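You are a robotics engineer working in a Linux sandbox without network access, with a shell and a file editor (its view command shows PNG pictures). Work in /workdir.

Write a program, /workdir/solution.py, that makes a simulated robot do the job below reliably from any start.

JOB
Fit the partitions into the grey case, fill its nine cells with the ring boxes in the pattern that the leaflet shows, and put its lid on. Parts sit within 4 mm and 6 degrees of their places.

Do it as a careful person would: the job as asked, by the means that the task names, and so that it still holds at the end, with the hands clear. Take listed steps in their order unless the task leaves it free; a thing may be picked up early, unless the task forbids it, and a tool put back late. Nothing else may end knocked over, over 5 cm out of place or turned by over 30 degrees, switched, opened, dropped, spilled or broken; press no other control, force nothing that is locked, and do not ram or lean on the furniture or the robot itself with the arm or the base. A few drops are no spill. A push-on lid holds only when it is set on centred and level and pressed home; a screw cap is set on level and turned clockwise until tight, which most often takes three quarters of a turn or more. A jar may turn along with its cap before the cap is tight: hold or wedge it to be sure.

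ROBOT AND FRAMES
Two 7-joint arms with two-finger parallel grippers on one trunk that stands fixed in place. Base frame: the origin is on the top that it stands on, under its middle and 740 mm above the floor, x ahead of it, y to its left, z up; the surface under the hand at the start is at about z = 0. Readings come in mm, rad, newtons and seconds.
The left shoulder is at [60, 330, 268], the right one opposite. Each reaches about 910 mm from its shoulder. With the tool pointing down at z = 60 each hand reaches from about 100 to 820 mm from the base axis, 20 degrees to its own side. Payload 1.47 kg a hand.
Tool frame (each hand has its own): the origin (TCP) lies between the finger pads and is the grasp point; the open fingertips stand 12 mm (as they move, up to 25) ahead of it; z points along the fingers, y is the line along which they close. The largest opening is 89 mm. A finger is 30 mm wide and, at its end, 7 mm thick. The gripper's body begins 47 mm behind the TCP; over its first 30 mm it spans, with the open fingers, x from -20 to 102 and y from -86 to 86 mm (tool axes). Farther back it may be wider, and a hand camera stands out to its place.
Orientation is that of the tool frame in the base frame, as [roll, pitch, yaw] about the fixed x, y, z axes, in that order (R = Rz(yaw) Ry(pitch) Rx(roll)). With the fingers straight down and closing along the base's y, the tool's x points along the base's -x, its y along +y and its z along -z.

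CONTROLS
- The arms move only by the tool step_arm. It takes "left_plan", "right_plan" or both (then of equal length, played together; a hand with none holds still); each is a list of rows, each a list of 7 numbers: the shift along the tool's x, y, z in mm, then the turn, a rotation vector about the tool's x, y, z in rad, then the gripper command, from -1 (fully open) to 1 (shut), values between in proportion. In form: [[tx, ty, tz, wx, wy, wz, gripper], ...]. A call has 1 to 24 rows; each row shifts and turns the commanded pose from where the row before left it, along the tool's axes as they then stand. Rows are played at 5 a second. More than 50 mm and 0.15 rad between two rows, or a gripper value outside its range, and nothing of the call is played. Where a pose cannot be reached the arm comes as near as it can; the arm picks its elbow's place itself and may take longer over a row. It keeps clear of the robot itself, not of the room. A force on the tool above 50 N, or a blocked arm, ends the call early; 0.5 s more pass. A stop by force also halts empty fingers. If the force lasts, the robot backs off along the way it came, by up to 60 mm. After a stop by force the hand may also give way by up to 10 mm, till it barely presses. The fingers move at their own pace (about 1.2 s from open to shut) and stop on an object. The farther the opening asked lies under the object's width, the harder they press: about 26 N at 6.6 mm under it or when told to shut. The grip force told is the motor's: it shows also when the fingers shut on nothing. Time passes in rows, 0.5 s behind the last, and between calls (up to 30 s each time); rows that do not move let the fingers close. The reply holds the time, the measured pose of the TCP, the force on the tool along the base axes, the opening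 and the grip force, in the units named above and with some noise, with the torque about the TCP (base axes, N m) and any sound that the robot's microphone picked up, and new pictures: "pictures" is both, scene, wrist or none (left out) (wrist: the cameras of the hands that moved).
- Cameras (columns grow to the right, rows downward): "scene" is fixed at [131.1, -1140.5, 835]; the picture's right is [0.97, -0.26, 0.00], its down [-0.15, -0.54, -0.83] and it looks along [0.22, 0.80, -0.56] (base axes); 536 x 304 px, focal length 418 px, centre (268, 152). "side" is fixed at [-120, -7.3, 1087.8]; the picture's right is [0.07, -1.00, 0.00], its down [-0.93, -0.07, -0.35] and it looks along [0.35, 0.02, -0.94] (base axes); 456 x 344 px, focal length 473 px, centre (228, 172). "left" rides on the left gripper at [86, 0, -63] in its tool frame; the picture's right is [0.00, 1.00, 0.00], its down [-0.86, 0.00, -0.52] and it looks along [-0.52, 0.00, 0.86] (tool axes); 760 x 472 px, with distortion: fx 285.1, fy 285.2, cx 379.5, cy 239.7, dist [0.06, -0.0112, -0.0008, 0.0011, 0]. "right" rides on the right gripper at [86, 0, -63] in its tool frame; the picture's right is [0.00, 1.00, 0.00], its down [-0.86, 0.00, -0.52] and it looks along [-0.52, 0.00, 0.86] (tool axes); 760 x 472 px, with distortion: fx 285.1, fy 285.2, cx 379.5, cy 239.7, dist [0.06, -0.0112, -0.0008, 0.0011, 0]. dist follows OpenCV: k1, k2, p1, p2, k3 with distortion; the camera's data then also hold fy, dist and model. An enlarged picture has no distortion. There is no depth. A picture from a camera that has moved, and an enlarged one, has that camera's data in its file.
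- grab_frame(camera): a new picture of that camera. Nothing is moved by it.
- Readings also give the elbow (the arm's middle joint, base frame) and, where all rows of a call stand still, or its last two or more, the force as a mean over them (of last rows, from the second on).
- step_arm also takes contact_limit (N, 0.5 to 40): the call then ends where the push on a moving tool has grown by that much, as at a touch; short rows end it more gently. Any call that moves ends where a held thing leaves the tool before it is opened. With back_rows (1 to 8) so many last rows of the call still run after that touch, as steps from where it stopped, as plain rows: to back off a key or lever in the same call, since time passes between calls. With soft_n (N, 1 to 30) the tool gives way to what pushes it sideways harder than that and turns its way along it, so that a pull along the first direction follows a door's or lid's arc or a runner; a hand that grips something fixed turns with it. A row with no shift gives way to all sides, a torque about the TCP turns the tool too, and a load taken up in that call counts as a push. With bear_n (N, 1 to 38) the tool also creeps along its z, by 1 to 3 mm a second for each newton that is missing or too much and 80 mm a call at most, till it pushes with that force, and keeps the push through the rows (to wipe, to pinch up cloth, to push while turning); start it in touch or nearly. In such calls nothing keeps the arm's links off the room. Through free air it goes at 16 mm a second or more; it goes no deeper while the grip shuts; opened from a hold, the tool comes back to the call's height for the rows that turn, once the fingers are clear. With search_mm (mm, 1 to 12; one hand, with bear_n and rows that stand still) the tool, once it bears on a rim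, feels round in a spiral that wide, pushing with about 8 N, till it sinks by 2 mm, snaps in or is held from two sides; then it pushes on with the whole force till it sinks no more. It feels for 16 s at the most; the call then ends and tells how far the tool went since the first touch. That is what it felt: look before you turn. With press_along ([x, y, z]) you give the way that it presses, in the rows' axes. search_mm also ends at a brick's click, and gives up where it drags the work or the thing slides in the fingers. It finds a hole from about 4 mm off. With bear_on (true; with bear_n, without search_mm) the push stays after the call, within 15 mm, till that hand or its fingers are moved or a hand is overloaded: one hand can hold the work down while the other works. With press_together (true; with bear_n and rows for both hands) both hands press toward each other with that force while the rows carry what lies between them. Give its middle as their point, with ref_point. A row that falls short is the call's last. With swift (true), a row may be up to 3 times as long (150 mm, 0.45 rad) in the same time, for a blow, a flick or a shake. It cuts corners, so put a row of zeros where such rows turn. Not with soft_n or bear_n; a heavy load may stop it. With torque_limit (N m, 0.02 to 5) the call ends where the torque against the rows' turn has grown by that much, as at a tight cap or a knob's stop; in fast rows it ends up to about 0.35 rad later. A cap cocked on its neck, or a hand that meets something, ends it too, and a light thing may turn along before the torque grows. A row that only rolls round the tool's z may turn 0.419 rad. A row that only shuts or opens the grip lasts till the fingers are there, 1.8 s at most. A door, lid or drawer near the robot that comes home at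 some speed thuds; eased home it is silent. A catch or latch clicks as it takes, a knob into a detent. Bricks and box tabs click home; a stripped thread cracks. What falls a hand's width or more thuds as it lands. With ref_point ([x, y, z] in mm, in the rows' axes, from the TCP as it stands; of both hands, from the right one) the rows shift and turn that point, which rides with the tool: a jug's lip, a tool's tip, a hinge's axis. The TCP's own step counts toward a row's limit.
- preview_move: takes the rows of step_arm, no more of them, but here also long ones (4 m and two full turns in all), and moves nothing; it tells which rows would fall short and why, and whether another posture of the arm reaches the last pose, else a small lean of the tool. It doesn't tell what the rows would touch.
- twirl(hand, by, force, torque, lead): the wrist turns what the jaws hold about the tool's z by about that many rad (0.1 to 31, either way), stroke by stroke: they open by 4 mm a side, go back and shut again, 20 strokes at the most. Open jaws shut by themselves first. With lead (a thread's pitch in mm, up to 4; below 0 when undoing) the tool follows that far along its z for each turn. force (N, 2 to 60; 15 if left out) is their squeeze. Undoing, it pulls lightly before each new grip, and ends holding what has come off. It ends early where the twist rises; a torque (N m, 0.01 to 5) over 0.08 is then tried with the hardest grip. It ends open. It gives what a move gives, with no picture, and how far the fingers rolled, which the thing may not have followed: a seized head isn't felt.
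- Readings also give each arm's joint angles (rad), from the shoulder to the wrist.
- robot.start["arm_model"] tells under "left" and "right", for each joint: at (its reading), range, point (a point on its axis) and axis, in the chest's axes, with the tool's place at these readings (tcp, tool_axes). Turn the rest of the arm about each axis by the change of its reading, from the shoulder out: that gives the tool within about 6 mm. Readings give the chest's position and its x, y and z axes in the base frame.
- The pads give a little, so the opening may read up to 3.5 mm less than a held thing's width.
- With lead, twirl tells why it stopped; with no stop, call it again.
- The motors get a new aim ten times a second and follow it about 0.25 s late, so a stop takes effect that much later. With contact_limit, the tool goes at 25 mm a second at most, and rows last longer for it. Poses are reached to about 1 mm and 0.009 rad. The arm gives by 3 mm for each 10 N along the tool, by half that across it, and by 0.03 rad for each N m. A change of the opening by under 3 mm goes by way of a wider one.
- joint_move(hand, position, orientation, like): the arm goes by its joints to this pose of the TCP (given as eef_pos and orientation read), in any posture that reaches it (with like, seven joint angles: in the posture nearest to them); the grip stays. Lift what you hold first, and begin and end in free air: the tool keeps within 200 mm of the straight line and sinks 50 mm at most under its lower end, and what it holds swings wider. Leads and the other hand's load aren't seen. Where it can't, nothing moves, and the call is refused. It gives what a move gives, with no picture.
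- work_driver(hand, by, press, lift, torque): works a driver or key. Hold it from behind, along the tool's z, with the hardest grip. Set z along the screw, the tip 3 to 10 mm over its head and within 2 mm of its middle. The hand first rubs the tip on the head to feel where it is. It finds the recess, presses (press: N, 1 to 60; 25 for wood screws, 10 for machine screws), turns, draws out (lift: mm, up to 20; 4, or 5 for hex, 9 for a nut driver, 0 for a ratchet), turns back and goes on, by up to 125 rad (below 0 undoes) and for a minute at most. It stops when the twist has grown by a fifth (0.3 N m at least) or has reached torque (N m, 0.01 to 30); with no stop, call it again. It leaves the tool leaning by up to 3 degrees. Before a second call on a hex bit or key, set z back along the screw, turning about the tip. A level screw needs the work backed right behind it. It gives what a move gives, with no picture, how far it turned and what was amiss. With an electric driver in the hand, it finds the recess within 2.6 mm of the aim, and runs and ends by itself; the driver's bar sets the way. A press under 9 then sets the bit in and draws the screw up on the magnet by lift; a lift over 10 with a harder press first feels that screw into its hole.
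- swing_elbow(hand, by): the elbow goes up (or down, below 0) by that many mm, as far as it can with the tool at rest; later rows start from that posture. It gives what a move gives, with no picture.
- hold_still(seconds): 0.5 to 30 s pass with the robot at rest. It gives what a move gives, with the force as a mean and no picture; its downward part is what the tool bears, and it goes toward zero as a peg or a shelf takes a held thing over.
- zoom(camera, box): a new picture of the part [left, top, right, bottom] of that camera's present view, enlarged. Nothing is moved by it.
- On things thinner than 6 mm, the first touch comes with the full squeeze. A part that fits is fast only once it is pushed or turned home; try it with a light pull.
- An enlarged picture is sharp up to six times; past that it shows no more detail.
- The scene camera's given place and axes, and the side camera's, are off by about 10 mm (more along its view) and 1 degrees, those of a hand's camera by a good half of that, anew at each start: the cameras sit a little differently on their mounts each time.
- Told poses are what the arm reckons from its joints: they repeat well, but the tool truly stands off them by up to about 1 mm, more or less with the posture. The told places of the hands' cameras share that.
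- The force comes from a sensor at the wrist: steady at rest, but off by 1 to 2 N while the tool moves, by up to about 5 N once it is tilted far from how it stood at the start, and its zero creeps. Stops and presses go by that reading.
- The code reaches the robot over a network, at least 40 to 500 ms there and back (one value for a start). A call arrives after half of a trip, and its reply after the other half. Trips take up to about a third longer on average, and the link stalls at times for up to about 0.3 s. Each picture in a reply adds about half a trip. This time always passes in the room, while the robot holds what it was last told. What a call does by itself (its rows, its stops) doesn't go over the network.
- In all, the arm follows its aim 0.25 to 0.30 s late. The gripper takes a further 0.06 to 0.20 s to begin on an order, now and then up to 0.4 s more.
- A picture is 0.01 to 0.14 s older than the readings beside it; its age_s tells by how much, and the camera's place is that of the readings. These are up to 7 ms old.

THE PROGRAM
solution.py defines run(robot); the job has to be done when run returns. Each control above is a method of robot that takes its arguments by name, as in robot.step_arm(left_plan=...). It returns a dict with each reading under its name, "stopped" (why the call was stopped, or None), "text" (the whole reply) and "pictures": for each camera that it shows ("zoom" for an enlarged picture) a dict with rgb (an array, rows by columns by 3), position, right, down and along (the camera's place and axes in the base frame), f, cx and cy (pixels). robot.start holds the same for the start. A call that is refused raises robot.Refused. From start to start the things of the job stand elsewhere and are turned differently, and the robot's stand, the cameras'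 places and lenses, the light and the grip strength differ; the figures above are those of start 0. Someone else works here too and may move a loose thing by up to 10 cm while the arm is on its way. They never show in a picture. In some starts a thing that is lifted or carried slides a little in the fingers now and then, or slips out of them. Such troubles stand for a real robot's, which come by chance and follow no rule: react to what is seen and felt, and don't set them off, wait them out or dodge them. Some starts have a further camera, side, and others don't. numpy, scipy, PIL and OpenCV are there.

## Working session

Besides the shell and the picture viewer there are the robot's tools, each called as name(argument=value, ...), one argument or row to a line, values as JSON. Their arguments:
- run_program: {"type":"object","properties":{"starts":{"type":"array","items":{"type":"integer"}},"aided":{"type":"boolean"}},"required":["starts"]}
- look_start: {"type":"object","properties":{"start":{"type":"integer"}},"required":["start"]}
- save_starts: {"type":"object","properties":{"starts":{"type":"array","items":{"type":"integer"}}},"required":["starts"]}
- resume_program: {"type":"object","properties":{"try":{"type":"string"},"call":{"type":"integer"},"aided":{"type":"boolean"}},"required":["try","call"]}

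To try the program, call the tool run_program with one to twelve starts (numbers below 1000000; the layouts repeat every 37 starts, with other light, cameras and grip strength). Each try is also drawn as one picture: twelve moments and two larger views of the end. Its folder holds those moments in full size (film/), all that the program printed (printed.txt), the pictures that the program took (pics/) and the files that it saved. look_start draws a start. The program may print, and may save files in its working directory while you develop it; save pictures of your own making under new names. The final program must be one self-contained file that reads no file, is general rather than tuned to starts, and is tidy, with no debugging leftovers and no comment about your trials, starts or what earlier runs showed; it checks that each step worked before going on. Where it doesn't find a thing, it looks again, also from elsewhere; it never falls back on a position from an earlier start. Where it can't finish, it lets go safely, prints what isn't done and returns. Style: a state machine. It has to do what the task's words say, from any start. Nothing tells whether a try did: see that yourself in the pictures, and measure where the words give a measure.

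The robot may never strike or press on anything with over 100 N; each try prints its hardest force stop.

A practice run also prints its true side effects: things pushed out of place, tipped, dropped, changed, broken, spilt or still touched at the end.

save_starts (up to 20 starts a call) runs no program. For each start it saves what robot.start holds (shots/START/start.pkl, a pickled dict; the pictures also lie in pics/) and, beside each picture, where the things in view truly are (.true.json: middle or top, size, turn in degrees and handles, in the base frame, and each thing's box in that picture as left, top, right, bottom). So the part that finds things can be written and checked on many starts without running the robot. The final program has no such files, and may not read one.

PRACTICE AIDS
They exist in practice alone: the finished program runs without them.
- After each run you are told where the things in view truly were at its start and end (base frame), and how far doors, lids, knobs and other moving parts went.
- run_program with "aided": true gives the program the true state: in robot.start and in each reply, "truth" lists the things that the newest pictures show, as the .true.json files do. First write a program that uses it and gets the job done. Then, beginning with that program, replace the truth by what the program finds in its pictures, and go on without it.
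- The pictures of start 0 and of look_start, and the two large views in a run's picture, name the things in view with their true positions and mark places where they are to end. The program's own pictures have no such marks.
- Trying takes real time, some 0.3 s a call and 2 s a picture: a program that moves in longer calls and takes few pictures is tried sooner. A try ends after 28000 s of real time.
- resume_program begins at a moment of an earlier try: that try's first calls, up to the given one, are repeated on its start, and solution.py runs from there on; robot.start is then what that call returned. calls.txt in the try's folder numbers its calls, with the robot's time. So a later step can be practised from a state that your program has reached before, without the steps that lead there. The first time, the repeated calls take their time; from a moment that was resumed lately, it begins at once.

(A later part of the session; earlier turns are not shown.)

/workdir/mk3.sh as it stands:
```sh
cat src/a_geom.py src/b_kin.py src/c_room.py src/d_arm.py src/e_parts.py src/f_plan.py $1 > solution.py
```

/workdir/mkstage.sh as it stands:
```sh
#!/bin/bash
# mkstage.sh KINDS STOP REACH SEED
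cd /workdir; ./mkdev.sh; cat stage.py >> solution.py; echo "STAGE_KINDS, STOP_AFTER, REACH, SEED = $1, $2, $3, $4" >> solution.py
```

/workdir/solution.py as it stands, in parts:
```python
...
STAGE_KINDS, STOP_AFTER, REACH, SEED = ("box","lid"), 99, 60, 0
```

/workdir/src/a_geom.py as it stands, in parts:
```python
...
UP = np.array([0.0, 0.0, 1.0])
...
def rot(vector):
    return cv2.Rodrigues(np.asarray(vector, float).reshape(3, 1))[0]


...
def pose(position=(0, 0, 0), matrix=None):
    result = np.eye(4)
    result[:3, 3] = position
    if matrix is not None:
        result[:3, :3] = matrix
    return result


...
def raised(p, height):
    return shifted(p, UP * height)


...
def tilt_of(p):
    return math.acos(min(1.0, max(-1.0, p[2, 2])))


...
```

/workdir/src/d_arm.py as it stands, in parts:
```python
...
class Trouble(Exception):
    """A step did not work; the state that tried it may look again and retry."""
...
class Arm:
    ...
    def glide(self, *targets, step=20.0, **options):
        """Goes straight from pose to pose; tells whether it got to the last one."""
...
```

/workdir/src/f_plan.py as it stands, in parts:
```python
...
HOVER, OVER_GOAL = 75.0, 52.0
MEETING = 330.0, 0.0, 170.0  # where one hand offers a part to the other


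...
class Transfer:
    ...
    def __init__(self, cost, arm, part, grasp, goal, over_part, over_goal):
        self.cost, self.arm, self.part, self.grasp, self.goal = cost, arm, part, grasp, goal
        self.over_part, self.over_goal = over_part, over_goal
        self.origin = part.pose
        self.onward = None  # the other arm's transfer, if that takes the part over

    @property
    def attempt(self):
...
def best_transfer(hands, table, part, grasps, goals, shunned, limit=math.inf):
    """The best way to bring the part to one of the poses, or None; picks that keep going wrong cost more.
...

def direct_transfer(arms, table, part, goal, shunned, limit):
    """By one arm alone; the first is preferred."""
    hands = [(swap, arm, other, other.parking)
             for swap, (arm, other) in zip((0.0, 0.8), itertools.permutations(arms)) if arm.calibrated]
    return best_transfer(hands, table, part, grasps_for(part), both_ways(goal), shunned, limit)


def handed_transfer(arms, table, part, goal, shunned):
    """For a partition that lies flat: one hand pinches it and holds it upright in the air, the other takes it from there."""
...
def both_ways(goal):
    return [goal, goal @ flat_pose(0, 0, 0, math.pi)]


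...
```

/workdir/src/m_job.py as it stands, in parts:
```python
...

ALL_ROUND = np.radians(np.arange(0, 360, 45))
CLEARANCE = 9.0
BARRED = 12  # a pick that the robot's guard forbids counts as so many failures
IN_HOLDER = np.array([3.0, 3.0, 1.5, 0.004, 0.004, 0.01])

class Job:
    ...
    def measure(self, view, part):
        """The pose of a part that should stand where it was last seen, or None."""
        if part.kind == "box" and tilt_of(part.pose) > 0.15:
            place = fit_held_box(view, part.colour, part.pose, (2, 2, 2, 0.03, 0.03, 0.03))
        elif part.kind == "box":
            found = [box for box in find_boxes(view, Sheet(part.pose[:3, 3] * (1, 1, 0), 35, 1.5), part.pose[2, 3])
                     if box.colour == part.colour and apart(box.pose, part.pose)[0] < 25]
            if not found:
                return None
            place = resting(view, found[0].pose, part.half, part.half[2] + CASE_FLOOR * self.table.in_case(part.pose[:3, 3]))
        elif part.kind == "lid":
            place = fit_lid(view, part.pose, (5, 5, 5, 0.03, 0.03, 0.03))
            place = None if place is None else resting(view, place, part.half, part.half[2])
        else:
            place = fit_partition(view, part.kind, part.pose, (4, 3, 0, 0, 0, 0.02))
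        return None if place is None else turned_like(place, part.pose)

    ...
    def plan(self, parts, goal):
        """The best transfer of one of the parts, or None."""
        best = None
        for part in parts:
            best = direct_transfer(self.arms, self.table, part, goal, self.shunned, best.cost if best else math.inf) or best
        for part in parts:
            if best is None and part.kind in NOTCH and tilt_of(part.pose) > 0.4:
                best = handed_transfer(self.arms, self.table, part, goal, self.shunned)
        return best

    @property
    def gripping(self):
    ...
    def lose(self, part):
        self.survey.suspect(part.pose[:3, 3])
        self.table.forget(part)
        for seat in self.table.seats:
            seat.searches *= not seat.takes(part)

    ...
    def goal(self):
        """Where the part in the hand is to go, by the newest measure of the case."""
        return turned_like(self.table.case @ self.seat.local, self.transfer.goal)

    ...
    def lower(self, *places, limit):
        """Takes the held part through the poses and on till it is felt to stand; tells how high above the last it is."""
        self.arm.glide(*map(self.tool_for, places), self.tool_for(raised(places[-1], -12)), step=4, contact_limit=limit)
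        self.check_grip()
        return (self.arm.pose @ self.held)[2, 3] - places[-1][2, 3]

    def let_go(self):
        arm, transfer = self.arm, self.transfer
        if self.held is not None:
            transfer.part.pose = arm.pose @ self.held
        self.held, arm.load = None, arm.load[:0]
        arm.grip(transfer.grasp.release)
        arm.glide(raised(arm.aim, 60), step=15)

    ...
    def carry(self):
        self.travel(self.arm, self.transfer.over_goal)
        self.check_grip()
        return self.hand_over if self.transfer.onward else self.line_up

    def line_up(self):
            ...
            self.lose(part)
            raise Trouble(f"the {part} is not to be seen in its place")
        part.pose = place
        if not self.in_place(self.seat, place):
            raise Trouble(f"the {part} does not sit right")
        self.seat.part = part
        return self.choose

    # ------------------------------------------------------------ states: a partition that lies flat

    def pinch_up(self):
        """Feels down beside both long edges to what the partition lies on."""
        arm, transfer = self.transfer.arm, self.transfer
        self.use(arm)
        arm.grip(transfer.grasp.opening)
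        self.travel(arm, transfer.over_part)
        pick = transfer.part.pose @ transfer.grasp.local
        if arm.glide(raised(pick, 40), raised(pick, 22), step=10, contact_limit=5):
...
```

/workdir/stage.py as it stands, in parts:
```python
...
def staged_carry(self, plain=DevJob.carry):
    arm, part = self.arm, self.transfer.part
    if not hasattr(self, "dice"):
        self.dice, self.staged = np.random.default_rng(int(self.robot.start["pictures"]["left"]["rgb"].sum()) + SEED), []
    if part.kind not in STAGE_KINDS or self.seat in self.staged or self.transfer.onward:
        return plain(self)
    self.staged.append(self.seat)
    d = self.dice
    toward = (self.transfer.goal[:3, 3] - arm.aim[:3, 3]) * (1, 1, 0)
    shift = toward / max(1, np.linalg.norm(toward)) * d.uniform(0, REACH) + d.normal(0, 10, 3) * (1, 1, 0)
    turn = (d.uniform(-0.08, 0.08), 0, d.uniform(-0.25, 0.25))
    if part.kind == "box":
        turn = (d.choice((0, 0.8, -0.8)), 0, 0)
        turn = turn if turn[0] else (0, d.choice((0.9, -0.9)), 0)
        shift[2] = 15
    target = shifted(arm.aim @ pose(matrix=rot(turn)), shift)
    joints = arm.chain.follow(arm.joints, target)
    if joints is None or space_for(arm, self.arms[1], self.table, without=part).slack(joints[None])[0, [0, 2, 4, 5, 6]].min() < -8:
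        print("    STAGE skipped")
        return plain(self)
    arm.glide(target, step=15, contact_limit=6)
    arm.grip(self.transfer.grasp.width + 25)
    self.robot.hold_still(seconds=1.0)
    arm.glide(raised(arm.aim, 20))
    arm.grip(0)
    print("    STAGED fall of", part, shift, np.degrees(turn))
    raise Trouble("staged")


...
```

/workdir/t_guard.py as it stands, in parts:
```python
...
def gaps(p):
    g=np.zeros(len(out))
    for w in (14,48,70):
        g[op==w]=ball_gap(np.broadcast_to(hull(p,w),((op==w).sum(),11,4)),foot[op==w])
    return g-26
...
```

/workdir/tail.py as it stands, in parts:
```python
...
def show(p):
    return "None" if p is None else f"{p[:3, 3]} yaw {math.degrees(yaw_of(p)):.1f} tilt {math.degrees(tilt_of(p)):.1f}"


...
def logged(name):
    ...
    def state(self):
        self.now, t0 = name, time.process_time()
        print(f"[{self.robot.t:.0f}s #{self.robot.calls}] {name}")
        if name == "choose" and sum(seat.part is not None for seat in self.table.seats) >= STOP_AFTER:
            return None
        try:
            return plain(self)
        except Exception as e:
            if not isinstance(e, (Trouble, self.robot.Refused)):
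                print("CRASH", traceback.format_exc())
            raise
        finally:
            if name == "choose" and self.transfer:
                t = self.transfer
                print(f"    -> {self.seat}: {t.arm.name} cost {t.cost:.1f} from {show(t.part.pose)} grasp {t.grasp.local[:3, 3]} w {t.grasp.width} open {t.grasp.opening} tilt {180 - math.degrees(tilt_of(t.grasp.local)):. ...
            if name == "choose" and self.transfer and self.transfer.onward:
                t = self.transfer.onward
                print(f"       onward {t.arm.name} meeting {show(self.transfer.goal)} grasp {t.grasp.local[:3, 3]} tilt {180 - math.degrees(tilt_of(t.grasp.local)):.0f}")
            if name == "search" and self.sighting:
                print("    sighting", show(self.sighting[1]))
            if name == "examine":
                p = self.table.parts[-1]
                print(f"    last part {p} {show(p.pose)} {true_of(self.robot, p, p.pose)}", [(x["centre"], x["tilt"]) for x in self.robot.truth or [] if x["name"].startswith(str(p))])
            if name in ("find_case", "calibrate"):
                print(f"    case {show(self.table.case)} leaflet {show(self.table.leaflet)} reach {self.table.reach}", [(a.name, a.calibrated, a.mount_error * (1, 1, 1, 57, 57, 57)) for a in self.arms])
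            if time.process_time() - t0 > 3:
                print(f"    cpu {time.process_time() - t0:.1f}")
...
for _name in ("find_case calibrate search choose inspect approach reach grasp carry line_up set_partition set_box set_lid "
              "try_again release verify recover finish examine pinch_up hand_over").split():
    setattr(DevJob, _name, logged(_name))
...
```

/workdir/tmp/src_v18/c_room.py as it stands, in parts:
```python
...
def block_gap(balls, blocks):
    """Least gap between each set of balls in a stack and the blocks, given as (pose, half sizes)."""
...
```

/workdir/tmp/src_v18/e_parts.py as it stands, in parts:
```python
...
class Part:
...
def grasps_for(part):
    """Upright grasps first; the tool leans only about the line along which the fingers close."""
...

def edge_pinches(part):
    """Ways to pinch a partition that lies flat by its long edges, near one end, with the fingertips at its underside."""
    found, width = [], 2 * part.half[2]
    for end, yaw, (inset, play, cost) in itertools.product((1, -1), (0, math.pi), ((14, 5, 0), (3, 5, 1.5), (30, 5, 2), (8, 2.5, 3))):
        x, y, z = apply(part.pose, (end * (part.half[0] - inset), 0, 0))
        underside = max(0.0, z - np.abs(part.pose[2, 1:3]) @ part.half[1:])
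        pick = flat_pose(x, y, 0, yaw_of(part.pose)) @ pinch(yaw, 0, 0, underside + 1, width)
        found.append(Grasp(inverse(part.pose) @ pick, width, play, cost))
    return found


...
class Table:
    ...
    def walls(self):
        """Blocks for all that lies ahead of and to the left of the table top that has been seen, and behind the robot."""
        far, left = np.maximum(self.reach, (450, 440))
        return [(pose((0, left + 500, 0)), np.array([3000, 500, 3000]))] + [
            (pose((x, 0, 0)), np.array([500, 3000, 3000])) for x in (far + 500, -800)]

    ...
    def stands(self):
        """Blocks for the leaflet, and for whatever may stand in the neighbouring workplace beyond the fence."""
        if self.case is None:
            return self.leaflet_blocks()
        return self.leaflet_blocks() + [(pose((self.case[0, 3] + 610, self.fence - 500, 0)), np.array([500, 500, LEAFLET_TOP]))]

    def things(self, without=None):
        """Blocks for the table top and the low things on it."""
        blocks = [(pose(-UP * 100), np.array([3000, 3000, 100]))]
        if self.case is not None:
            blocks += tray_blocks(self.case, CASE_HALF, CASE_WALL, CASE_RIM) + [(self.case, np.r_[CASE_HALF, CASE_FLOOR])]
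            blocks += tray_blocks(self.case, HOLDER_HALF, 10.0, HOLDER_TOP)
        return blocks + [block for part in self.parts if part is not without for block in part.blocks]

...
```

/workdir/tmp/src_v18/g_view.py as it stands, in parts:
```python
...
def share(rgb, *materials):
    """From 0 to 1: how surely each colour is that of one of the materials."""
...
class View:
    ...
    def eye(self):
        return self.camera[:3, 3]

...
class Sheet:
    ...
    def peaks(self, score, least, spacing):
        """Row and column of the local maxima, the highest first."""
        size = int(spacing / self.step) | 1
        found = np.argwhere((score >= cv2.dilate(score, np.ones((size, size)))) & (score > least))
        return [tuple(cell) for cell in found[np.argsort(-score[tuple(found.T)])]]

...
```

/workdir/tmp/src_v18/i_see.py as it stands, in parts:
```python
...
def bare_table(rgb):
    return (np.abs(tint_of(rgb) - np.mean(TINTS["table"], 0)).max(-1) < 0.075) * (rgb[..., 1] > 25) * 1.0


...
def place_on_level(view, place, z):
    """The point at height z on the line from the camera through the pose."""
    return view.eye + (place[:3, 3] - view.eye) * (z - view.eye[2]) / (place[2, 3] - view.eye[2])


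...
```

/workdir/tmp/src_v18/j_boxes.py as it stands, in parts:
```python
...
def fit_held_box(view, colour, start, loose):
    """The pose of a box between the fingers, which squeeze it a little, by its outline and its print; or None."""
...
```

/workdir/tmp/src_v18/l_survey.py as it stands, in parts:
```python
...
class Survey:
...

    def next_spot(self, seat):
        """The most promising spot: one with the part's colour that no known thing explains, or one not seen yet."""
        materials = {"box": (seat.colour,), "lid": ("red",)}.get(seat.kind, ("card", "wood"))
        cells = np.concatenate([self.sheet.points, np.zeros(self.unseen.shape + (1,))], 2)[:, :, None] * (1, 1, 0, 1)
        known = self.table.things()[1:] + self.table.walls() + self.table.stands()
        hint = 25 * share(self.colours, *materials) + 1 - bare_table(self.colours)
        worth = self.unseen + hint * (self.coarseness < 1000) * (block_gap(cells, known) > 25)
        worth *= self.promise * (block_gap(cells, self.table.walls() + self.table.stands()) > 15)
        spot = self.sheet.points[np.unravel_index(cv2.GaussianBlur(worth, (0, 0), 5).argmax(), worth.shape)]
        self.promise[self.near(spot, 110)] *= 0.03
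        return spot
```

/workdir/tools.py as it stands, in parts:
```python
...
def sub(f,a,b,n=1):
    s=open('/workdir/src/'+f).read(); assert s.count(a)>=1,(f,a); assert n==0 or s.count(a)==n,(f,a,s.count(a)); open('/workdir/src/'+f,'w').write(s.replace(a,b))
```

```bash
cd /workdir && grep -nE "STAGE|^[a-zA-Z]|last part|sighting|\] (search|examine)|->|REFUSED" runs/034_start0/log.txt | sed 's/stopped in row \([0-9]*\).*tool got/row \1/' | cut -c1-220 | sed -n 5,130p
```

```text
153:    -> blue ring box at (56, 68) in the case: left cost 1.5 from [191.7   9.2  20. ] yaw 108.7 tilt 0.0 grasp [ 0.   0.  29.5] w 40.0 open 56.0 tilt 0
161:    STAGED fall of blue ring box [38.7 -9.6 15. ] [-45.8   0.    0. ]
162:staged_carry: staged
165:[215s #99] search
176:    -> blue ring box at (56, 68) in the case: right cost 2.1 from [161.1 208.4  20. ] yaw 155.9 tilt 0.0 grasp [ 0.   0.  29.5] w 40.0 open 56.0 tilt 0
199:    -> green ring box at (56, 0) in the case: right cost 1.6 from [187.4 -70.8  20. ] yaw 59.8 tilt 0.0 grasp [ 0.   0.  29.5] w 40.0 open 56.0 tilt 0
207:    STAGED fall of green ring box [29.4 10.5 15. ] [45.8  0.   0. ]
208:staged_carry: staged
211:[273s #131] search
219:    sighting [191.8 -93.6   0. ] yaw 150.0 tilt 0.0
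221:[275s #133] examine
230:    last part green ring box [180.1 -89.6  26.8] yaw -0.7 tilt 90.6 err [ 1.1  0.4 -0.2] yaw 20.3 [([206.0, 307.0, 20.0], 0), ([179.0, -90.0, 27.0], 90)]
233:    -> green ring box at (56, 0) in the case: right cost 5.7 from [206.7 307.4  20. ] yaw 88.6 tilt 0.0 grasp [ 0.   0.  35.9] w 54.0 open 62.0 tilt 0
256:    -> red ring box at (56, -68) in the case: right cost 1.0 from [192.7 100.4  20. ] yaw 158.3 tilt 0.0 grasp [ 0.   0.  29.5] w 40.0 open 56.0 tilt 0
264:    STAGED fall of red ring box [ 20.3 -11.7  15. ] [45.8  0.   0. ]
265:staged_carry: staged
268:[357s #169] search
276:    sighting [191.8 -93.6   0. ] yaw 150.0 tilt 0.0
278:    -> red ring box at (56, -68) in the case: right cost 1.0 from [215.7  96.9  20. ] yaw 158.0 tilt 0.0 grasp [ 0.   0.  29.5] w 40.0 open 56.0 tilt 0
301:    -> cream ring box at (0, 68) in the case: left cost 2.0 from [502.4 338.   20. ] yaw 58.9 tilt 0.0 grasp [ 0.   0.  29.5] w 40.0 open 56.0 tilt 0
309:    STAGED fall of cream ring box [-18.4 -30.   15. ] [  0.  -51.6   0. ]
310:staged_carry: staged
313:[416s #200] search
319:    sighting [191.8 -93.6   0. ] yaw 150.0 tilt 0.0
321:    -> cream ring box at (0, 68) in the case: left cost 1.4 from [380.5 314.7  20. ] yaw 156.2 tilt 0.0 grasp [ 0.   0.  29.5] w 40.0 open 56.0 tilt 0
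344:    -> yellow ring box at (0, 0) in the case: left cost 1.1 from [406.1 182.   20. ] yaw 89.1 tilt 0.0 grasp [ 0.   0.  29.5] w 40.0 open 56.0 tilt 0
352:    STAGED fall of yellow ring box [-25.9 -49.1  15. ] [  0.  -51.6   0. ]
353:staged_carry: staged
356:[470s #230] search
363:    sighting [451.9 179.7   0. ] yaw 66.0 tilt 0.0
365:[472s #232] examine
374:    last part yellow ring box [443.6 175.   19.7] yaw 63.3 tilt 89.0 err [ 1.6 -0.  -0.3] yaw 0.3 [([442.0, 175.0, 20.0], 90)]
377:[487s #240] search
380:    sighting [451.9 179.7   0. ] yaw 66.0 tilt 0.0
382:[500s #242] search
386:    sighting [451.9 179.7   0. ] yaw 66.0 tilt 0.0
388:    -> cream ring box at (0, -68) in the case: left cost 1.3 from [510.6 351.4  20. ] yaw 58.4 tilt 0.0 grasp [ 0.   0.  29.5] w 40.0 open 56.0 tilt 0
396:    STAGED fall of cream ring box [  3.3 -13.7  15. ] [  0.  -51.6   0. ]
397:staged_carry: staged
400:[544s #265] search
404:    sighting [602.9 335.9   0. ] yaw 27.0 tilt 0.0
406:[547s #267] examine
415:    last part cream ring box [587.8 331.7  20.7] yaw 23.5 tilt 90.3 err [ 0.8 -1.3  0.7] yaw 0.5 [([366.0, 58.0, 23.0], 0), ([587.0, 333.0, 20.0], 90)]
418:[566s #278] search
419:    #282 REFUSED joint_move left [ 13.2  -1.8 240.5] it found no way there; nothing moved
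420:    #285 REFUSED joint_move left [ 13.2  -1.8 240.5] it found no way there; nothing moved
421:    #287 REFUSED joint_move left [ 13.2  -1.8 240.5] it found no way there; nothing moved
422:    #288 REFUSED joint_move left [ 13.2  -1.8 240.5] it found no way there; nothing moved
423:    sighting [602.9 335.9   0. ] yaw 27.0 tilt 0.0
424:search: no way was found for the left arm
427:[582s #288] search
430:    sighting [602.9 335.9   0. ] yaw 27.0 tilt 0.0
432:    -> red ring box at (-56, 68) in the case: left cost 1.8 from [334.2 397.8  20. ] yaw 142.0 tilt 0.0 grasp [ 0.   0.  29.5] w 40.0 open 56.0 tilt 0
440:    STAGE skipped
456:[617s #306] search
459:    sighting [602.9 335.9   0. ] yaw 27.0 tilt 0.0
461:[620s #308] search
465:    sighting [602.9 335.9   0. ] yaw 27.0 tilt 0.0
467:[631s #313] search
473:    sighting [602.9 335.9   0. ] yaw 27.0 tilt 0.0
475:    -> blue ring box at (-56, -68) in the case: right cost 1.3 from [224.9  -7.5  20. ] yaw 121.1 tilt 0.0 grasp [ 0.   0.  29.5] w 40.0 open 56.0 tilt 0
483:    STAGED fall of blue ring box [ 20.7 -20.3  15. ] [-45.8   0.    0. ]
484:staged_carry: staged
487:[665s #328] search
495:    sighting [247.5   7.1   0. ] yaw 90.0 tilt 0.0
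497:[668s #330] examine
506:    last part blue ring box [247.8  -1.6  21.8] yaw 90.3 tilt 92.4 err [0.8 0.4 1.8] yaw 0.3 [([247.0, -2.0, 20.0], 90), ([422.0, 57.0, 23.0], 0)]
509:[690s #338] search
510:    sighting [247.5   7.1   0. ] yaw 90.0 tilt 0.0
512:[690s #338] search
515:    sighting [247.5   7.1   0. ] yaw 90.0 tilt 0.0
517:[706s #340] search
518:    sighting [247.5   7.1   0. ] yaw 90.0 tilt 0.0
520:[706s #340] search
523:    sighting [247.5   7.1   0. ] yaw 90.0 tilt 0.0
525:[715s #343] search
528:    sighting [247.5   7.1   0. ] yaw 90.0 tilt 0.0
530:[727s #346] search
533:    sighting [247.5   7.1   0. ] yaw 90.0 tilt 0.0
535:[739s #349] search
538:    sighting [247.5   7.1   0. ] yaw 90.0 tilt 0.0
540:[747s #352] search
543:    sighting [247.5   7.1   0. ] yaw 90.0 tilt 0.0
545:[753s #354] search
548:    sighting [247.5   7.1   0. ] yaw 90.0 tilt 0.0
550:[768s #357] search
554:    sighting [247.5   7.1   0. ] yaw 90.0 tilt 0.0
556:[773s #359] search
557:    #361 REFUSED joint_move left [ 13.2  -1.8 240.5] it found no way there; nothing moved
558:    #364 REFUSED joint_move left [ 13.2  -1.8 240.5] it found no way there; nothing moved
559:    #365 REFUSED joint_move left [ 13.2  -1.8 240.5] it found no way there; nothing moved
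560:    #367 REFUSED joint_move left [ 13.2  -1.8 240.5] it found no way there; nothing moved
561:    sighting [247.5   7.1   0. ] yaw 90.0 tilt 0.0
562:search: no way was found for the left arm
565:[783s #367] search
568:    sighting [247.5   7.1   0. ] yaw 90.0 tilt 0.0
570:[788s #369] search
571:    sighting [247.5   7.1   0. ] yaw 90.0 tilt 0.0
573:[788s #369] search
577:    sighting [247.5   7.1   0. ] yaw 90.0 tilt 0.0
579:[793s #371] search
582:    sighting [247.5   7.1   0. ] yaw 90.0 tilt 0.0
584:[806s #377] search
587:    sighting [247.5   7.1   0. ] yaw 90.0 tilt 0.0
589:[811s #379] search
590:    sighting [247.5   7.1   0. ] yaw 90.0 tilt 0.0
592:[811s #379] search
595:    sighting [247.5   7.1   0. ] yaw 90.0 tilt 0.0
597:[820s #381] search
600:    sighting [247.5   7.1   0. ] yaw 90.0 tilt 0.0
602:[830s #384] search
605:    sighting [247.5   7.1   0. ] yaw 90.0 tilt 0.0
607:[841s #389] search
610:    sighting [247.5   7.1   0. ] yaw 90.0 tilt 0.0
612:[850s #394] search
613:    sighting [247.5   7.1   0. ] yaw 90.0 tilt 0.0
615:[850s #394] search
619:    sighting [247.5   7.1   0. ] yaw 90.0 tilt 0.0
621:[856s #396] search
624:    sighting [247.5   7.1   0. ] yaw 90.0 tilt 0.0
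626:[866s #399] search
629:    sighting [247.5   7.1   0. ] yaw 90.0 tilt 0.0
631:[874s #402] search
634:    sighting [247.5   7.1   0. ] yaw 90.0 tilt 0.0
636:[883s #405] search
640:    sighting [247.5   7.1   0. ] yaw 90.0 tilt 0.0
```

```bash
cd /workdir && python - <<'E'
from tools import sub
sub('e_parts.py','''def edge_pinches(part):''','''def side_grasps(part):
    """Ways to take a toppled box: as if the side that is uppermost were its top."""
    quarters = [pose(matrix=rot(axis * count * math.pi / 2)) for axis in np.eye(3)[:2] for count in range(4)]
    turn = max(quarters, key=lambda turn: (part.pose @ turn)[2, 2])
    twin = Part("box", part.pose @ turn)
    twin.half = np.abs(part.half @ turn[:3, :3])
    grasps = grasps_for(twin)
    for grasp in grasps:
        grasp.local = turn @ grasp.local
    return grasps


def edge_pinches(part):''')
sub('f_plan.py','''MEETING = 330.0, 0.0, 170.0  # where one hand offers a part to the other
''','''ALL_ROUND = np.radians(np.arange(0, 360, 45))
MEETING = 330.0, 0.0, 170.0  # where one hand offers a part to the other
TIPPED = 0.48  # a box that is let go on an edge at this tilt settles on the side below
''')
sub('m_job.py','''ALL_ROUND = np.radians(np.arange(0, 360, 45))
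''','')
sub('f_plan.py','''        self.onward = None  # the other arm's transfer, if that takes the part over
''','''        self.onward = None  # the other arm's transfer, if that takes the part over
        self.aside = False  # whether the goal is only a free spot on the table
''')
sub('f_plan.py','''def direct_transfer(arms, table, part, goal, shunned, limit):
    """By one arm alone; the first is preferred."""
    hands = [(swap, arm, other, other.parking)
             for swap, (arm, other) in zip((0.0, 0.8), itertools.permutations(arms)) if arm.calibrated]
    return best_transfer(hands, table, part, grasps_for(part), both_ways(goal), shunned, limit)
''','''def single_hands(arms):
    """Either arm alone; the first is preferred."""
    return [(swap, arm, other, other.parking)
            for swap, (arm, other) in zip((0.0, 0.8), itertools.permutations(arms)) if arm.calibrated]


def direct_transfer(arms, table, part, goal, shunned, limit):
    return best_transfer(single_hands(arms), table, part, grasps_for(part), both_ways(goal), shunned, limit)


def righting_transfer(arms, table, part, spots, shunned):
    """For a toppled box: to the first of the free spots that will do, turned by one side toward upright."""
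    angle, best = TIPPED + math.pi / 2 * (tilt_of(part.pose) > 0.75 * math.pi), None
    for spot in spots:
        for axis in np.eye(3)[:2]:
            grasps = [grasp for grasp in side_grasps(part) if abs(grasp.local[:3, 1] @ axis) > 0.9]
            tipped = [rot(UP * yaw) @ rot(axis * angle * side) for yaw in ALL_ROUND for side in (1, -1)]
            goals = [pose(spot + UP * (np.abs(turn[2]) @ part.half), turn) for turn in tipped]
            best = best_transfer(single_hands(arms), table, part, grasps, goals, shunned, best.cost if best else math.inf) or best
        if best:
            best.aside = True
            return best
    return None
''')
sub('l_survey.py','''    def next_spot(self, seat):
        """The most promising spot: one with the part's colour that no known thing explains, or one not seen yet."""
        materials = {"box": (seat.colour,), "lid": ("red",)}.get(seat.kind, ("card", "wood"))
        cells = np.concatenate([self.sheet.points, np.zeros(self.unseen.shape + (1,))], 2)[:, :, None] * (1, 1, 0, 1)
        known = self.table.things()[1:] + self.table.walls() + self.table.stands()
        hint = 25 * share(self.colours, *materials) + 1 - bare_table(self.colours)
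        worth = self.unseen + hint * (self.coarseness < 1000) * (block_gap(cells, known) > 25)
        worth *= self.promise * (block_gap(cells, self.table.walls() + self.table.stands()) > 15)
''','''    def gaps(self, things=()):
        """How far each cell is from the things, the walls and the stands."""
        cells = np.concatenate([self.sheet.points * (1, 1, 0), np.zeros(self.unseen.shape + (1,))], 2)[:, :, None]
        return block_gap(cells, [*things, *self.table.walls(), *self.table.stands()])

    def free_spots(self, point):
        """Places on the table with room round them, the ones near the point first."""
        bare = cv2.medianBlur((bare_table(self.colours) * (self.coarseness < 700)).astype(np.uint8), 5)
        room = np.minimum(cv2.distanceTransform(bare, cv2.DIST_L2, 3) * self.sheet.step, self.gaps(self.table.things()[1:]))
        score = (np.minimum(room, 100) + 100 - 0.1 * np.linalg.norm(self.sheet.points - point, axis=2)) * (room > 55)
        return [self.sheet.points[cell] * (1, 1, 0) for cell in self.sheet.peaks(score, 0, 120)[:6]]

    def next_spot(self, seat):
        """The most promising spot: one with the part's colour that no known thing explains, or one not seen yet."""
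        materials = {"box": (seat.colour,), "lid": ("red",)}.get(seat.kind, ("card", "wood"))
        hint = 25 * share(self.colours, *materials) + 1 - bare_table(self.colours)
        worth = self.unseen + hint * (self.coarseness < 1000) * (self.gaps(self.table.things()[1:]) > 25)
        worth *= self.promise * (self.gaps() > 15)
''')
sub('m_job.py','''                best = handed_transfer(self.arms, self.table, part, goal, self.shunned)
''','''                best = handed_transfer(self.arms, self.table, part, goal, self.shunned)
            if best is None and part.kind == "box" and tilt_of(part.pose) > 0.15:
                best = righting_transfer(self.arms, self.table, part, self.survey.free_spots(goal[:3, 3]), self.shunned)
''')
sub('m_job.py','''        return self.hand_over if self.transfer.onward else self.line_up
''','''        return self.hand_over if self.transfer.onward else self.set_aside if self.transfer.aside else self.line_up
''')
sub('m_job.py','''    # ------------------------------------------------------------ states: a partition that lies flat
''','''    # ------------------------------------------------------------ states: a toppled box, a partition that lies flat

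    def set_aside(self):
        """Lets the box down onto one edge; where it has settled is then looked at anew."""
        if self.lower(raised(self.transfer.goal, 25), self.transfer.goal, limit=4) > 10:
            raise Trouble(f"something is in the way of the {self.transfer.part}")
        self.let_go()
        self.lose(self.transfer.part)
        return self.choose
''')
s=open('tail.py').read()
s=s.replace('examine pinch_up hand_over','examine pinch_up hand_over set_aside')
s=s.replace('''            if name == "search" and self.sighting:
                print("    sighting", show(self.sighting[1]))''','''            if name == "choose" and self.transfer and self.transfer.aside:
                t = self.transfer
                print(f"       aside {show(t.goal)} tool tilt at pick {180 - math.degrees(tilt_of(t.part.pose @ t.grasp.local)):.0f} at drop {180 - math.degrees(tilt_of(t.goal @ t.grasp.local)):.0f}")
            if name == "examine":
                print("    sighting", show(self.sighting[1]))''')
open('tail.py','w').write(s)
s=open('stage.py').read()
s=s.replace('or self.transfer.onward:','or self.transfer.onward or self.transfer.aside:')
open('stage.py','w').write(s)
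E
./mkstage.sh '("box","lid")' 99 60 0
```

```text
(no output)
```

run_program(
  starts=[0,6],
  aided=true,
)

```text
start 0: the program ran to its end; ended at 956 s after 482 calls; force stops 0; side effects: none; picture: runs/035_start0/film.png
truly, at the start (base frame, mm): long partition middle [229.0, -265.0, 17.0], turned -90.0 degrees; short partition middle [297.0, -265.0, 17.0], turned -90.0 degrees; long partition middle [263.0, -265.0, 17.0], turned -90.0 degrees; short partition middle [331.0, -265.0, 17.0], turned -90.0 degrees; red ring box middle [192.0, 100.0, 20.0], turned 158.0 degrees; green ring box middle [206.0, 307.0, 20.0], turned 88.0 degrees; blue ring box middle [192.0, 10.0, 20.0], turned 109.0 degrees; cream ring box middle [381.0, 315.0, 20.0], turned -24.0 degrees; yellow ring box middle [405.0, 183.0, 20.0], turned -91.0 degrees; cream ring box middle [503.0, 338.0, 20.0], turned -121.0 degrees; blue ring box middle [161.0, 209.0, 20.0], turned -24.0 degrees; green ring box middle [187.0, -70.0, 20.0], turned -120.0 degrees; red ring box middle [335.0, 399.0, 20.0], turned -38.0 degrees; window lid middle [498.0, -299.0, 24.0], turned 5.0 degrees; trade case middle [365.0, -10.0, 13.0], turned -90.0 degrees; case leaflet middle [578.0, 47.0, 133.0], turned -89.0 degrees
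truly, at the end (base frame, mm): long partition middle [337.0, -10.0, 14.0], turned -90.0 degrees; short partition middle [365.0, 23.0, 14.0], turned 0.0 degrees; long partition middle [393.0, -10.0, 14.0], turned -90.0 degrees; short partition middle [365.0, -44.0, 14.0], turned 0.0 degrees; red ring box middle [422.0, -79.0, 23.0], turned 90.0 degrees; green ring box middle [310.0, -12.0, 23.0], turned 90.0 degrees; blue ring box middle [309.0, -79.0, 23.0], turned 90.0 degrees; cream ring box middle [366.0, 58.0, 23.0], turned -90.0 degrees; yellow ring box middle [365.0, -11.0, 23.0], turned -90.0 degrees; cream ring box middle [366.0, -79.0, 23.0], turned -90.0 degrees; blue ring box middle [422.0, 55.0, 23.0], turned -90.0 degrees; green ring box middle [422.0, -12.0, 23.0], turned 90.0 degrees; red ring box middle [309.0, 57.0, 23.0], turned -90.0 degrees; window lid middle [365.0, -10.0, 41.0], turned 90.0 degrees
staged_carry: staged
staged_carry: staged
staged_carry: staged
staged_carry: staged
staged_carry: staged
staged_carry: staged
verify: the green ring box does not sit right
staged_carry: staged
staged_carry: staged
The case is packed and its lid is on.
END t 956 calls 482 pics 113 cpu 110 box offs [2.7 1.8 1.1 1.1 0.5 1.1 0.5 1.8 0.5]

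start 6: the program ran to its end; ended at 1119 s after 584 calls; force stops 0; side effects: none; picture: runs/035_start6/film.png
truly, at the start (base frame, mm): long partition middle [229.0, -115.0, 17.0], turned -90.0 degrees; short partition middle [297.0, -115.0, 17.0], turned -90.0 degrees; long partition middle [263.0, -115.0, 17.0], turned -90.0 degrees; short partition middle [331.0, -115.0, 17.0], turned -90.0 degrees; red ring box middle [237.0, 380.0, 20.0], turned -170.0 degrees; green ring box middle [502.0, 512.0, 20.0], turned -138.0 degrees; blue ring box middle [262.0, 459.0, 20.0], turned -109.0 degrees; cream ring box middle [133.0, 464.0, 20.0], turned 158.0 degrees; yellow ring box middle [465.0, 313.0, 20.0], turned 107.0 degrees; cream ring box middle [446.0, 427.0, 20.0], turned -137.0 degrees; blue ring box middle [134.0, 82.0, 20.0], turned 121.0 degrees; green ring box middle [132.0, 164.0, 20.0], turned 14.0 degrees; red ring box middle [192.0, 243.0, 20.0], turned 75.0 degrees; window lid middle [546.0, -168.0, 24.0], turned 116.0 degrees; trade case middle [365.0, 140.0, 13.0], turned -90.0 degrees; case leaflet middle [624.0, 220.0, 133.0], turned -90.0 degrees
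truly, at the end (base frame, mm): long partition middle [393.0, 140.0, 14.0], turned -90.0 degrees; short partition middle [365.0, 174.0, 14.0], turned 0.0 degrees; long partition middle [337.0, 140.0, 14.0], turned -90.0 degrees; short partition middle [365.0, 106.0, 14.0], turned 0.0 degrees; red ring box middle [214.0, 360.0, 20.0], turned -134.0 degrees; green ring box middle [423.0, 137.0, 23.0], turned 90.0 degrees; yellow ring box middle [367.0, 140.0, 23.0], turned 90.0 degrees; cream ring box middle [365.0, 208.0, 23.0], turned 90.0 degrees; blue ring box middle [309.0, 74.0, 23.0], turned -90.0 degrees; green ring box middle [311.0, 140.0, 23.0], turned -90.0 degrees; red ring box middle [421.0, 73.0, 23.0], turned 91.0 degrees; window lid middle [546.0, -168.0, 24.0], turned 116.0 degrees
_carry: staged
verify: the cream ring box does not sit right
staged_carry: staged
staged_carry: no way was found for the left arm
staged_carry: no way was found for the left arm
grasp: the blue ring box is not between the fingers
staged_carry: staged
staged_carry: no way was found for the left arm
staged_carry: no way was found for the left arm
staged_carry: no way was found for the left arm
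staged_carry: no way was found for the left arm
staged_carry: no way was found for the left arm
staged_carry: no way was found for the left arm
staged_carry: no way was found for the left arm
Not done: red ring box at (-56, 68) in the case; lid at (0, 0) in the case
END t 1118 calls 584 pics 105 cpu 116
```

```bash
cd /workdir && cat > lg.sh <<'E'
#!/bin/bash
# lg.sh RUN FROM TO
sed -n "$2,$3p" runs/$1/log.txt | sed 's/stopped in row \([0-9]*\).*tool got/row \1/' | cut -c1-${4:-190}
E
chmod +x lg.sh; grep -nE "STAGE|^[a-zA-Z]|last part|aside|REFUSED|cpu" runs/035_start0/log.txt | cut -c1-200; echo;  grep -nE "STAGE|^[a-zA-Z]|last part|aside|REFUSED|cpu" runs/035_start6/log.txt | cut -c1-200 | awk '{k=$0; sub(/^[0-9]+: */,"",k); sub(/^#[0-9]+/,"",k); if (c[k]++<2) print}'
```

```text
62:    cpu 31.7
160:    STAGED fall of blue ring box [38.7 -9.5 15. ] [-45.8   0.    0. ]
161:staged_carry: staged
206:    STAGED fall of green ring box [29.4 10.5 15. ] [45.8  0.   0. ]
207:staged_carry: staged
218:    cpu 3.6
229:    last part green ring box [168.2 -20.7  20.7] yaw 57.6 tilt 90.5 err [1.2 0.3 0.7] yaw 0.6 [([206.0, 307.0, 20.0], 0), ([167.0, -21.0, 20.0], 90)]
230:    cpu 8.1
233:       aside [280.  198.4  27. ] yaw -90.0 tilt 27.5 tool tilt at pick 15 at drop 48
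241:[325s #151] set_aside
288:    STAGED fall of red ring box [ 20.2 -11.8  15. ] [45.8  0.   0. ]
289:staged_carry: staged
333:    STAGED fall of cream ring box [-18.5 -30.   15. ] [  0.  -51.6   0. ]
334:staged_carry: staged
352:    last part cream ring box [455.4 374.2  20.6] yaw 85.9 tilt 88.2 err [ 0.4 -0.8  0.6] yaw -0.1 [([381.0, 315.0, 20.0], 0), ([455.0, 375.0, 20.0], 90)]
353:    cpu 7.0
356:       aside [ 160.  -121.6   27. ] yaw 45.0 tilt 27.5 tool tilt at pick 12 at drop 48
364:[501s #238] set_aside
406:    STAGED fall of yellow ring box [-25.9 -49.1  15. ] [  0.  -51.6   0. ]
407:staged_carry: staged
452:    STAGED fall of cream ring box [25.8  7.2 15. ] [  0.  -51.6   0. ]
453:staged_carry: staged
495:    STAGE skipped
519:    STAGE skipped
534:verify: the green ring box does not sit right
568:    STAGED fall of blue ring box [ 24.4 -31.3  15. ] [-45.8   0.    0. ]
569:staged_carry: staged
589:    last part blue ring box [227.8 -93.8  19.2] yaw 118.6 tilt 179.0 err [ -7.2 -77.8  -0.8] yaw -4.4 [([235.0, -16.0, 20.0], 0), ([422.0, 55.0, 23.0], 0)]
590:    cpu 4.6
593:       aside [160.   18.4  33.2] yaw -135.0 tilt 117.5 tool tilt at pick 15 at drop 48
601:[792s #395] set_aside
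623:    last part blue ring box [173.   30.7  26.8] yaw 18.4 tilt 90.5 err [ 1.  -0.3 -0.2] yaw 63.4 [([172.0, 31.0, 27.0], 90), ([422.0, 55.0, 23.0], 0)]
624:    cpu 4.4
627:       aside [ 130.  -131.6   30.2] yaw -135.0 tilt 27.5 tool tilt at pick 14 at drop 48
635:[839s #416] set_aside
697:    STAGED fall of lid [0.1 6.2 0. ] [ 2.6  0.  -0. ]
698:staged_carry: staged
761:The case is packed and its lid is on.
762:END t 956 calls 482 pics 113 cpu 110 box offs [2.7 1.8 1.1 1.1 0.5 1.1 0.5 1.8 0.5]

65:    cpu 30.1
163:    STAGE skipped
187:    STAGED fall of green ring box [-8.9  7.1 15. ] [ 0.  51.6  0. ]
188:staged_carry: staged
207:    last part green ring box [559.2 488.8  20.1] yaw -4.0 tilt 91.7 err [ 2.2 -1.2  0.1] yaw -1.0 [([557.0, 490.0, 20.0], 90), ([132.0, 164.0, 20.0], 0)]
208:    cpu 6.2
211:       aside [350.  343.3  27. ] yaw 0.0 tilt 27.5 tool tilt at pick 16 at drop 48
219:[299s #139] set_aside
268:    STAGED fall of red ring box [-11.7  -6.1  15. ] [  0.  -51.6   0. ]
269:staged_carry: staged
312:    STAGED fall of cream ring box [-13.6 -44.9  15. ] [-45.8   0.    0. ]
355:    STAGED fall of yellow ring box [ -3.8 -40.2  15. ] [45.8  0.   0. ]
365:    cpu 3.2
376:    last part yellow ring box [424.8 302.9  27.3] yaw 77.4 tilt 88.6 err [ 1.8 -1.1  0.3] yaw 75.4 [([423.0, 304.0, 27.0], 90)]
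377:    cpu 7.9
409:    STAGE skipped
424:verify: the cream ring box does not sit right
458:    STAGED fall of red ring box [ 33.6 -30.7  15. ] [-45.8   0.    0. ]
471:    cpu 3.6
482:    last part red ring box [211.7 358.1  17.3] yaw 47.0 tilt 89.2 err [ 0.7 -0.9 -2.7] yaw 1.0 [([211.0, 359.0, 20.0], 90), ([421.0, 72.0, 23.0], 0)]
483:    cpu 4.6
486:       aside [340.  393.3  27. ] yaw 180.0 tilt 27.5 tool tilt at pick 13 at drop 48
494:    #329 REFUSED joint_move left [413.3 605.9 175.9] it found no way there; nothing moved
495:    #331 REFUSED joint_move left [325.9 614.5 101. ] it found no way there; nothing moved
496:    #332 REFUSED joint_move left [419.2 596.4 171.6] it found no way there; nothing moved
497:    #333 REFUSED joint_move left [364.6 519.2  81.5] it found no way there; nothing moved
498:staged_carry: no way was found for the left arm
504:       aside [340.  393.3  27. ] yaw 45.0 tilt 27.5 tool tilt at pick 13 at drop 48
512:    #351 REFUSED joint_move left [562.7 218.4 390.3] it found no way there; nothing moved
513:    #353 REFUSED joint_move left [583.7 136.  487.5] it found no way there; nothing moved
514:    #354 REFUSED joint_move left [621.5 165.1 496.6] it found no way there; nothing moved
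515:    #355 REFUSED joint_move left [621.5 241.6 484.6] it found no way there; nothing moved
516:staged_carry: no way was found for the left arm
554:grasp: the blue ring box is not between the fingers
573:    STAGED fall of blue ring box [32.4 20.9 15. ] [  0.  -51.6   0. ]
594:    last part blue ring box [130.1  36.8  21.1] yaw 117.4 tilt 90.7 err [ 0.1 -0.2  1.1] yaw 0.4 [([422.0, 209.0, 23.0], 0), ([130.0, 37.0, 20.0], 90)]
595:    cpu 4.1
598:       aside [150.  173.3  27. ] yaw 0.0 tilt 27.5 tool tilt at pick 15 at drop 48
606:    #423 REFUSED joint_move left [150.  148.   96.5] it found no way there; nothing moved
607:    #425 REFUSED joint_move left [150.  148.  226.5] it found no way there; nothing moved
608:[833s #426] set_aside
647:       aside [340.  403.3  27. ] yaw 45.0 tilt 27.5 tool tilt at pick 14 at drop 48
655:    #459 REFUSED joint_move left [528.5 272.7 233.5] it found no way there; nothing moved
656:    #462 REFUSED joint_move left [570.  231.7 419.4] it found no way there; nothing moved
657:    #463 REFUSED joint_move left [527.9  74.  198.1] it found no way there; nothing moved
658:    #464 REFUSED joint_move left [614.3 228.7 524.7] it found no way there; nothing moved
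665:       aside [340.  393.3  27. ] yaw 180.0 tilt 27.5 tool tilt at pick 14 at drop 48
673:    #479 REFUSED joint_move left [455.1 510.6 174. ] it found no way there; nothing moved
674:    #481 REFUSED joint_move left [505.9 529.3 369.5] it found no way there; nothing moved
675:    #482 REFUSED joint_move left [487.2 541.  268.7] it found no way there; nothing moved
676:    #483 REFUSED joint_move left [487.2 541.  268.7] it found no way there; nothing moved
683:       aside [340.  393.3  27. ] yaw 45.0 tilt 27.5 tool tilt at pick 13 at drop 48
691:    #500 REFUSED joint_move left [565.5 221.3 387.2] it found no way there; nothing moved
692:    #502 REFUSED joint_move left [586.5 138.9 485.1] it found no way there; nothing moved
693:    #503 REFUSED joint_move left [623.  167.7 493.4] it found no way there; nothing moved
694:    #504 REFUSED joint_move left [622.7 245.3 481.2] it found no way there; nothing moved
701:       aside [340.  403.3  27. ] yaw 45.0 tilt 27.5 tool tilt at pick 13 at drop 48
709:    #518 REFUSED joint_move left [527.5 267.  234.9] it found no way there; nothing moved
710:    #521 REFUSED joint_move left [569.3 228.8 419.6] it found no way there; nothing moved
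711:    #522 REFUSED joint_move left [528.   72.2 198.9] it found no way there; nothing moved
712:    #523 REFUSED joint_move left [614.2 226.3 526.4] it found no way there; nothing moved
719:       aside [340.  403.3  27. ] yaw 180.0 tilt 27.5 tool tilt at pick 13 at drop 48
727:    #538 REFUSED joint_move left [458.5 514.3 177.7] it found no way there; nothing moved
728:    #540 REFUSED joint_move left [508.8 532.  373.5] it found no way there; nothing moved
729:    #541 REFUSED joint_move left [489.9 546.5 273.9] it found no way there; nothing moved
730:    #542 REFUSED joint_move left [489.9 546.5 273.9] it found no way there; nothing moved
737:       aside [340.  403.3  27. ] yaw 180.0 tilt 27.5 tool tilt at pick 13 at drop 48
745:    #554 REFUSED joint_move left [459.5 518.8 176.6] it found no way there; nothing moved
746:    #556 REFUSED joint_move left [509.5 536.8 371.8] it found no way there; nothing moved
747:    #557 REFUSED joint_move left [491.4 548.1 272.9] it found no way there; nothing moved
748:    #558 REFUSED joint_move left [491.4 548.1 272.9] it found no way there; nothing moved
763:    #573 REFUSED joint_move left [406.8 597.2 113.7] it found no way there; nothing moved
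764:    #575 REFUSED joint_move left [301.9 615.   83.8] it found no way there; nothing moved
765:    #576 REFUSED joint_move left [398.5 602.8 148.3] it found no way there; nothing moved
766:    #577 REFUSED joint_move left [490.9 620.  218.5] it found no way there; nothing moved
773:       aside [340.  403.3  27. ] yaw 180.0 tilt 27.5 tool tilt at pick 14 at drop 48
775:Not done: red ring box at (-56, 68) in the case; lid at (0, 0) in the case
776:END t 1118 calls 584 pics 105 cpu 116 
```

```bash
cd /workdir && ./lg.sh 035_start0 566 612 170; ./lg.sh 035_start6 485 499; sed -n 322,336p runs/035_start6/calls.txt | cut -c1-330
```

```text
    pic 86 call 370 tool [236.2 -13.7  49.7]
[732s #370] grasp
    STAGED fall of blue ring box [ 24.4 -31.3  15. ] [-45.8   0.    0. ]
staged_carry: staged
[745s #377] recover
[745s #377] choose
[745s #377] search
    pic 87 call 379 tool [255.7 -11.  242.3]
    saw 4, known 13
      green ring box [310.4 -11.7  23. ] err [0.4 0.3 0. ] yaw 0.2
      red ring box [309.5  57.1  23. ] err [0.5 0.1 0. ] yaw 0.0
      cream ring box [366.2  58.6  23. ] err [0.2 0.6 0. ] yaw 0.3
      yellow ring box [365.6 -10.6  23. ] err [0.6 0.4 0. ] yaw 0.2
[748s #379] examine
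    pic 88 call 381 tool [ 207.1 -188.2  207. ]
    pic 89 call 383 tool [206.8 -17.2 207.3]
    pic 90 call 385 tool [ 217.2 -103.4  182.6]
    pic 91 call 387 tool [ 216.6 -101.2  181.8]
    saw 7, known 13
    saw 5, known 13
    saw 8, known 13
    saw 4, known 13
    sighting [ 216.1 -102.8    0. ] yaw 27.0 tilt 0.0
    last part blue ring box [227.8 -93.8  19.2] yaw 118.6 tilt 179.0 err [ -7.2 -77.8  -0.8] yaw -4.4 [([235.0, -16.0, 20.0], 0), ([422.0, 55.0, 23.0], 0)]
    cpu 4.6
[767s #387] choose
    -> blue ring box at (-56, -68) in the case: right cost 3.1 from [227.8 -93.8  19.2] yaw 118.6 tilt 179.0 grasp [  4.4  -0.  -32.4] w 39.99999999999999 open 55.9999999
       aside [160.   18.4  33.2] yaw -135.0 tilt 117.5 tool tilt at pick 15 at drop 48
[767s #387] approach
    pic 92 call 391 tool [226.8 -89.8 127.4]
    measure blue ring box: [228.  -94.1  20.6] yaw 118.9 tilt 178.6 err [ -7.  -78.1   0.6] yaw -4.1
    saw 6, known 14
[779s #391] reach
[783s #392] grasp
[788s #394] carry
[792s #395] set_aside
    #396 stopped step_arm: row 16 pos [179.   37.5  51.9] F [ 0.5 -0.4 -0.1] w 39.3
    lowered: gap 0.1 F [ 0.5 -0.4 -0.1] T [-16.  22.   3.]
[799s #398] choose
[799s #398] search
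    pic 93 call 400 tool [145.9  18.6 241.6]
    saw 5, known 13
      blue ring box [423.5  56.   23. ] err [1.5 1.  0. ] yaw 1.0
      green ring box [310.8 -11.7  23. ] err [0.8 0.3 0. ] yaw 0.5
      green ring box [423.7 -11.5  23. ] err [1.7 0.5 0. ] yaw 0.0
      red ring box [309.8  57.   23. ] err [0.8 0.  0. ] yaw -0.3
      lid [ 501.6 -300.    14. ] err [ 3.6 -1.   0. ] yaw -0.3
    -> red ring box at (-56, 68) in the case: left cost 10.6 from [211.7 358.1  17.3] yaw 47.0 tilt 89.2 grasp [  0.  -30.6   3.9] w 54.0 open 70.0 tilt 76
       aside [340.  393.3  27. ] yaw 180.0 tilt 27.5 tool tilt at pick 13 at drop 48
[637s #319] approach
    pic 76 call 324 tool [210.4 360.3 123.1]
    measure red ring box: [211.  360.3  15.3] yaw 45.9 tilt 89.2 err [ 0.   1.3 -4.7] yaw -0.1
    saw 1, known 14
[650s #324] reach
[654s #325] grasp
[659s #327] carry
    #329 REFUSED joint_move left [413.3 605.9 175.9] it found no way there; nothing moved
    #331 REFUSED joint_move left [325.9 614.5 101. ] it found no way there; nothing moved
    #332 REFUSED joint_move left [419.2 596.4 171.6] it found no way there; nothing moved
    #333 REFUSED joint_move left [364.6 519.2  81.5] it found no way there; nothing moved
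staged_carry: no way was found for the left arm
[663s #333] recover
322 647.2 s joint_move
323 649.9 s joint_move
324 650.0 s grab_frame
325 654.2 s step_arm
326 656.2 s step_arm
327 659.4 s step_arm
328 660.4 s joint_move
329 662.8 s joint_move
330 664.5 s step_arm
331 666.5 s joint_move
332 671.8 s step_arm
333 672.9 s step_arm
334 674.4 s step_arm
335 676.9 s step_arm
336 677.1 s preview_move
```

```bash
cd /workdir && python - <<'E'
from tools import sub
sub('f_plan.py','''    """For a toppled box: to the first of the free spots that will do, turned by one side toward upright."""
    angle, best = TIPPED + math.pi / 2 * (tilt_of(part.pose) > 0.75 * math.pi), None
    for spot in spots:
        for axis in np.eye(3)[:2]:
            grasps = [grasp for grasp in side_grasps(part) if abs(grasp.local[:3, 1] @ axis) > 0.9]
            tipped = [rot(UP * yaw) @ rot(axis * angle * side) for yaw in ALL_ROUND for side in (1, -1)]
            goals = [pose(spot + UP * (np.abs(turn[2]) @ part.half), turn) for turn in tipped]
            best = best_transfer(single_hands(arms), table, part, grasps, goals, shunned, best.cost if best else math.inf) or best
        if best:
            best.aside = True
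            return best
    return None
''','''    """For a toppled box: to one of the free spots, turned by one side toward upright."""
    angle, best = TIPPED + math.pi / 2 * (tilt_of(part.pose) > 0.75 * math.pi), None
    for spot, axis in itertools.product(spots, np.eye(3)[:2]):
        grasps = [grasp for grasp in side_grasps(part) if abs(grasp.local[:3, 1] @ axis) > 0.9]
        tipped = [rot(UP * yaw) @ rot(axis * angle * side) for yaw in ALL_ROUND for side in (1, -1)]
        goals = [pose(spot + UP * (np.abs(turn[2]) @ part.half), turn) for turn in tipped]
        best = best_transfer(single_hands(arms), table, part, grasps, goals, shunned, best.cost if best else math.inf) or best
    if best:
        best.aside = True
    return best
''')
sub('m_job.py','''                best = righting_transfer(self.arms, self.table, part, self.survey.free_spots(goal[:3, 3]), self.shunned)
''','''                spots = self.survey.free_spots(goal[:3, 3])
                best = righting_transfer(self.arms, self.table, part, spots[self.seat.tries % 3:], self.shunned)
''')
sub('m_job.py','''            place = fit_held_box(view, part.colour, part.pose, (2, 2, 2, 0.03, 0.03, 0.03))
''','''            place = fit_held_box(view, part.colour, part.pose, (2, 2, 2, 0.03, 0.03, 0.03))
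            if place is not None:
                place[:3, 3] = place_on_level(view, place, max(place[2, 3], np.abs(place[2, :3]) @ part.half))
''')
s=open('stage.py').read()
s=s.replace('''    target = shifted''','''    if part.kind == "lid":
        shift[:2] = toward[:2] * d.uniform(0.25, 0.6)
    if part.kind == "box" and REACH > 100:
        plain(self)
        shift, turn = np.r_[d.uniform(-40, 40, 2), 40], (0, d.uniform(-0.2, 0.2), d.uniform(-0.6, 0.6))
    target = shifted''')
s=s.replace('''        return plain(self)
    arm.glide(target''','''        return plain(self)
    arm.glide(target''')
open('stage.py','w').write(s)
E
./mkstage.sh '("box","lid")' 99 200 0
```

```text
(no output)
```

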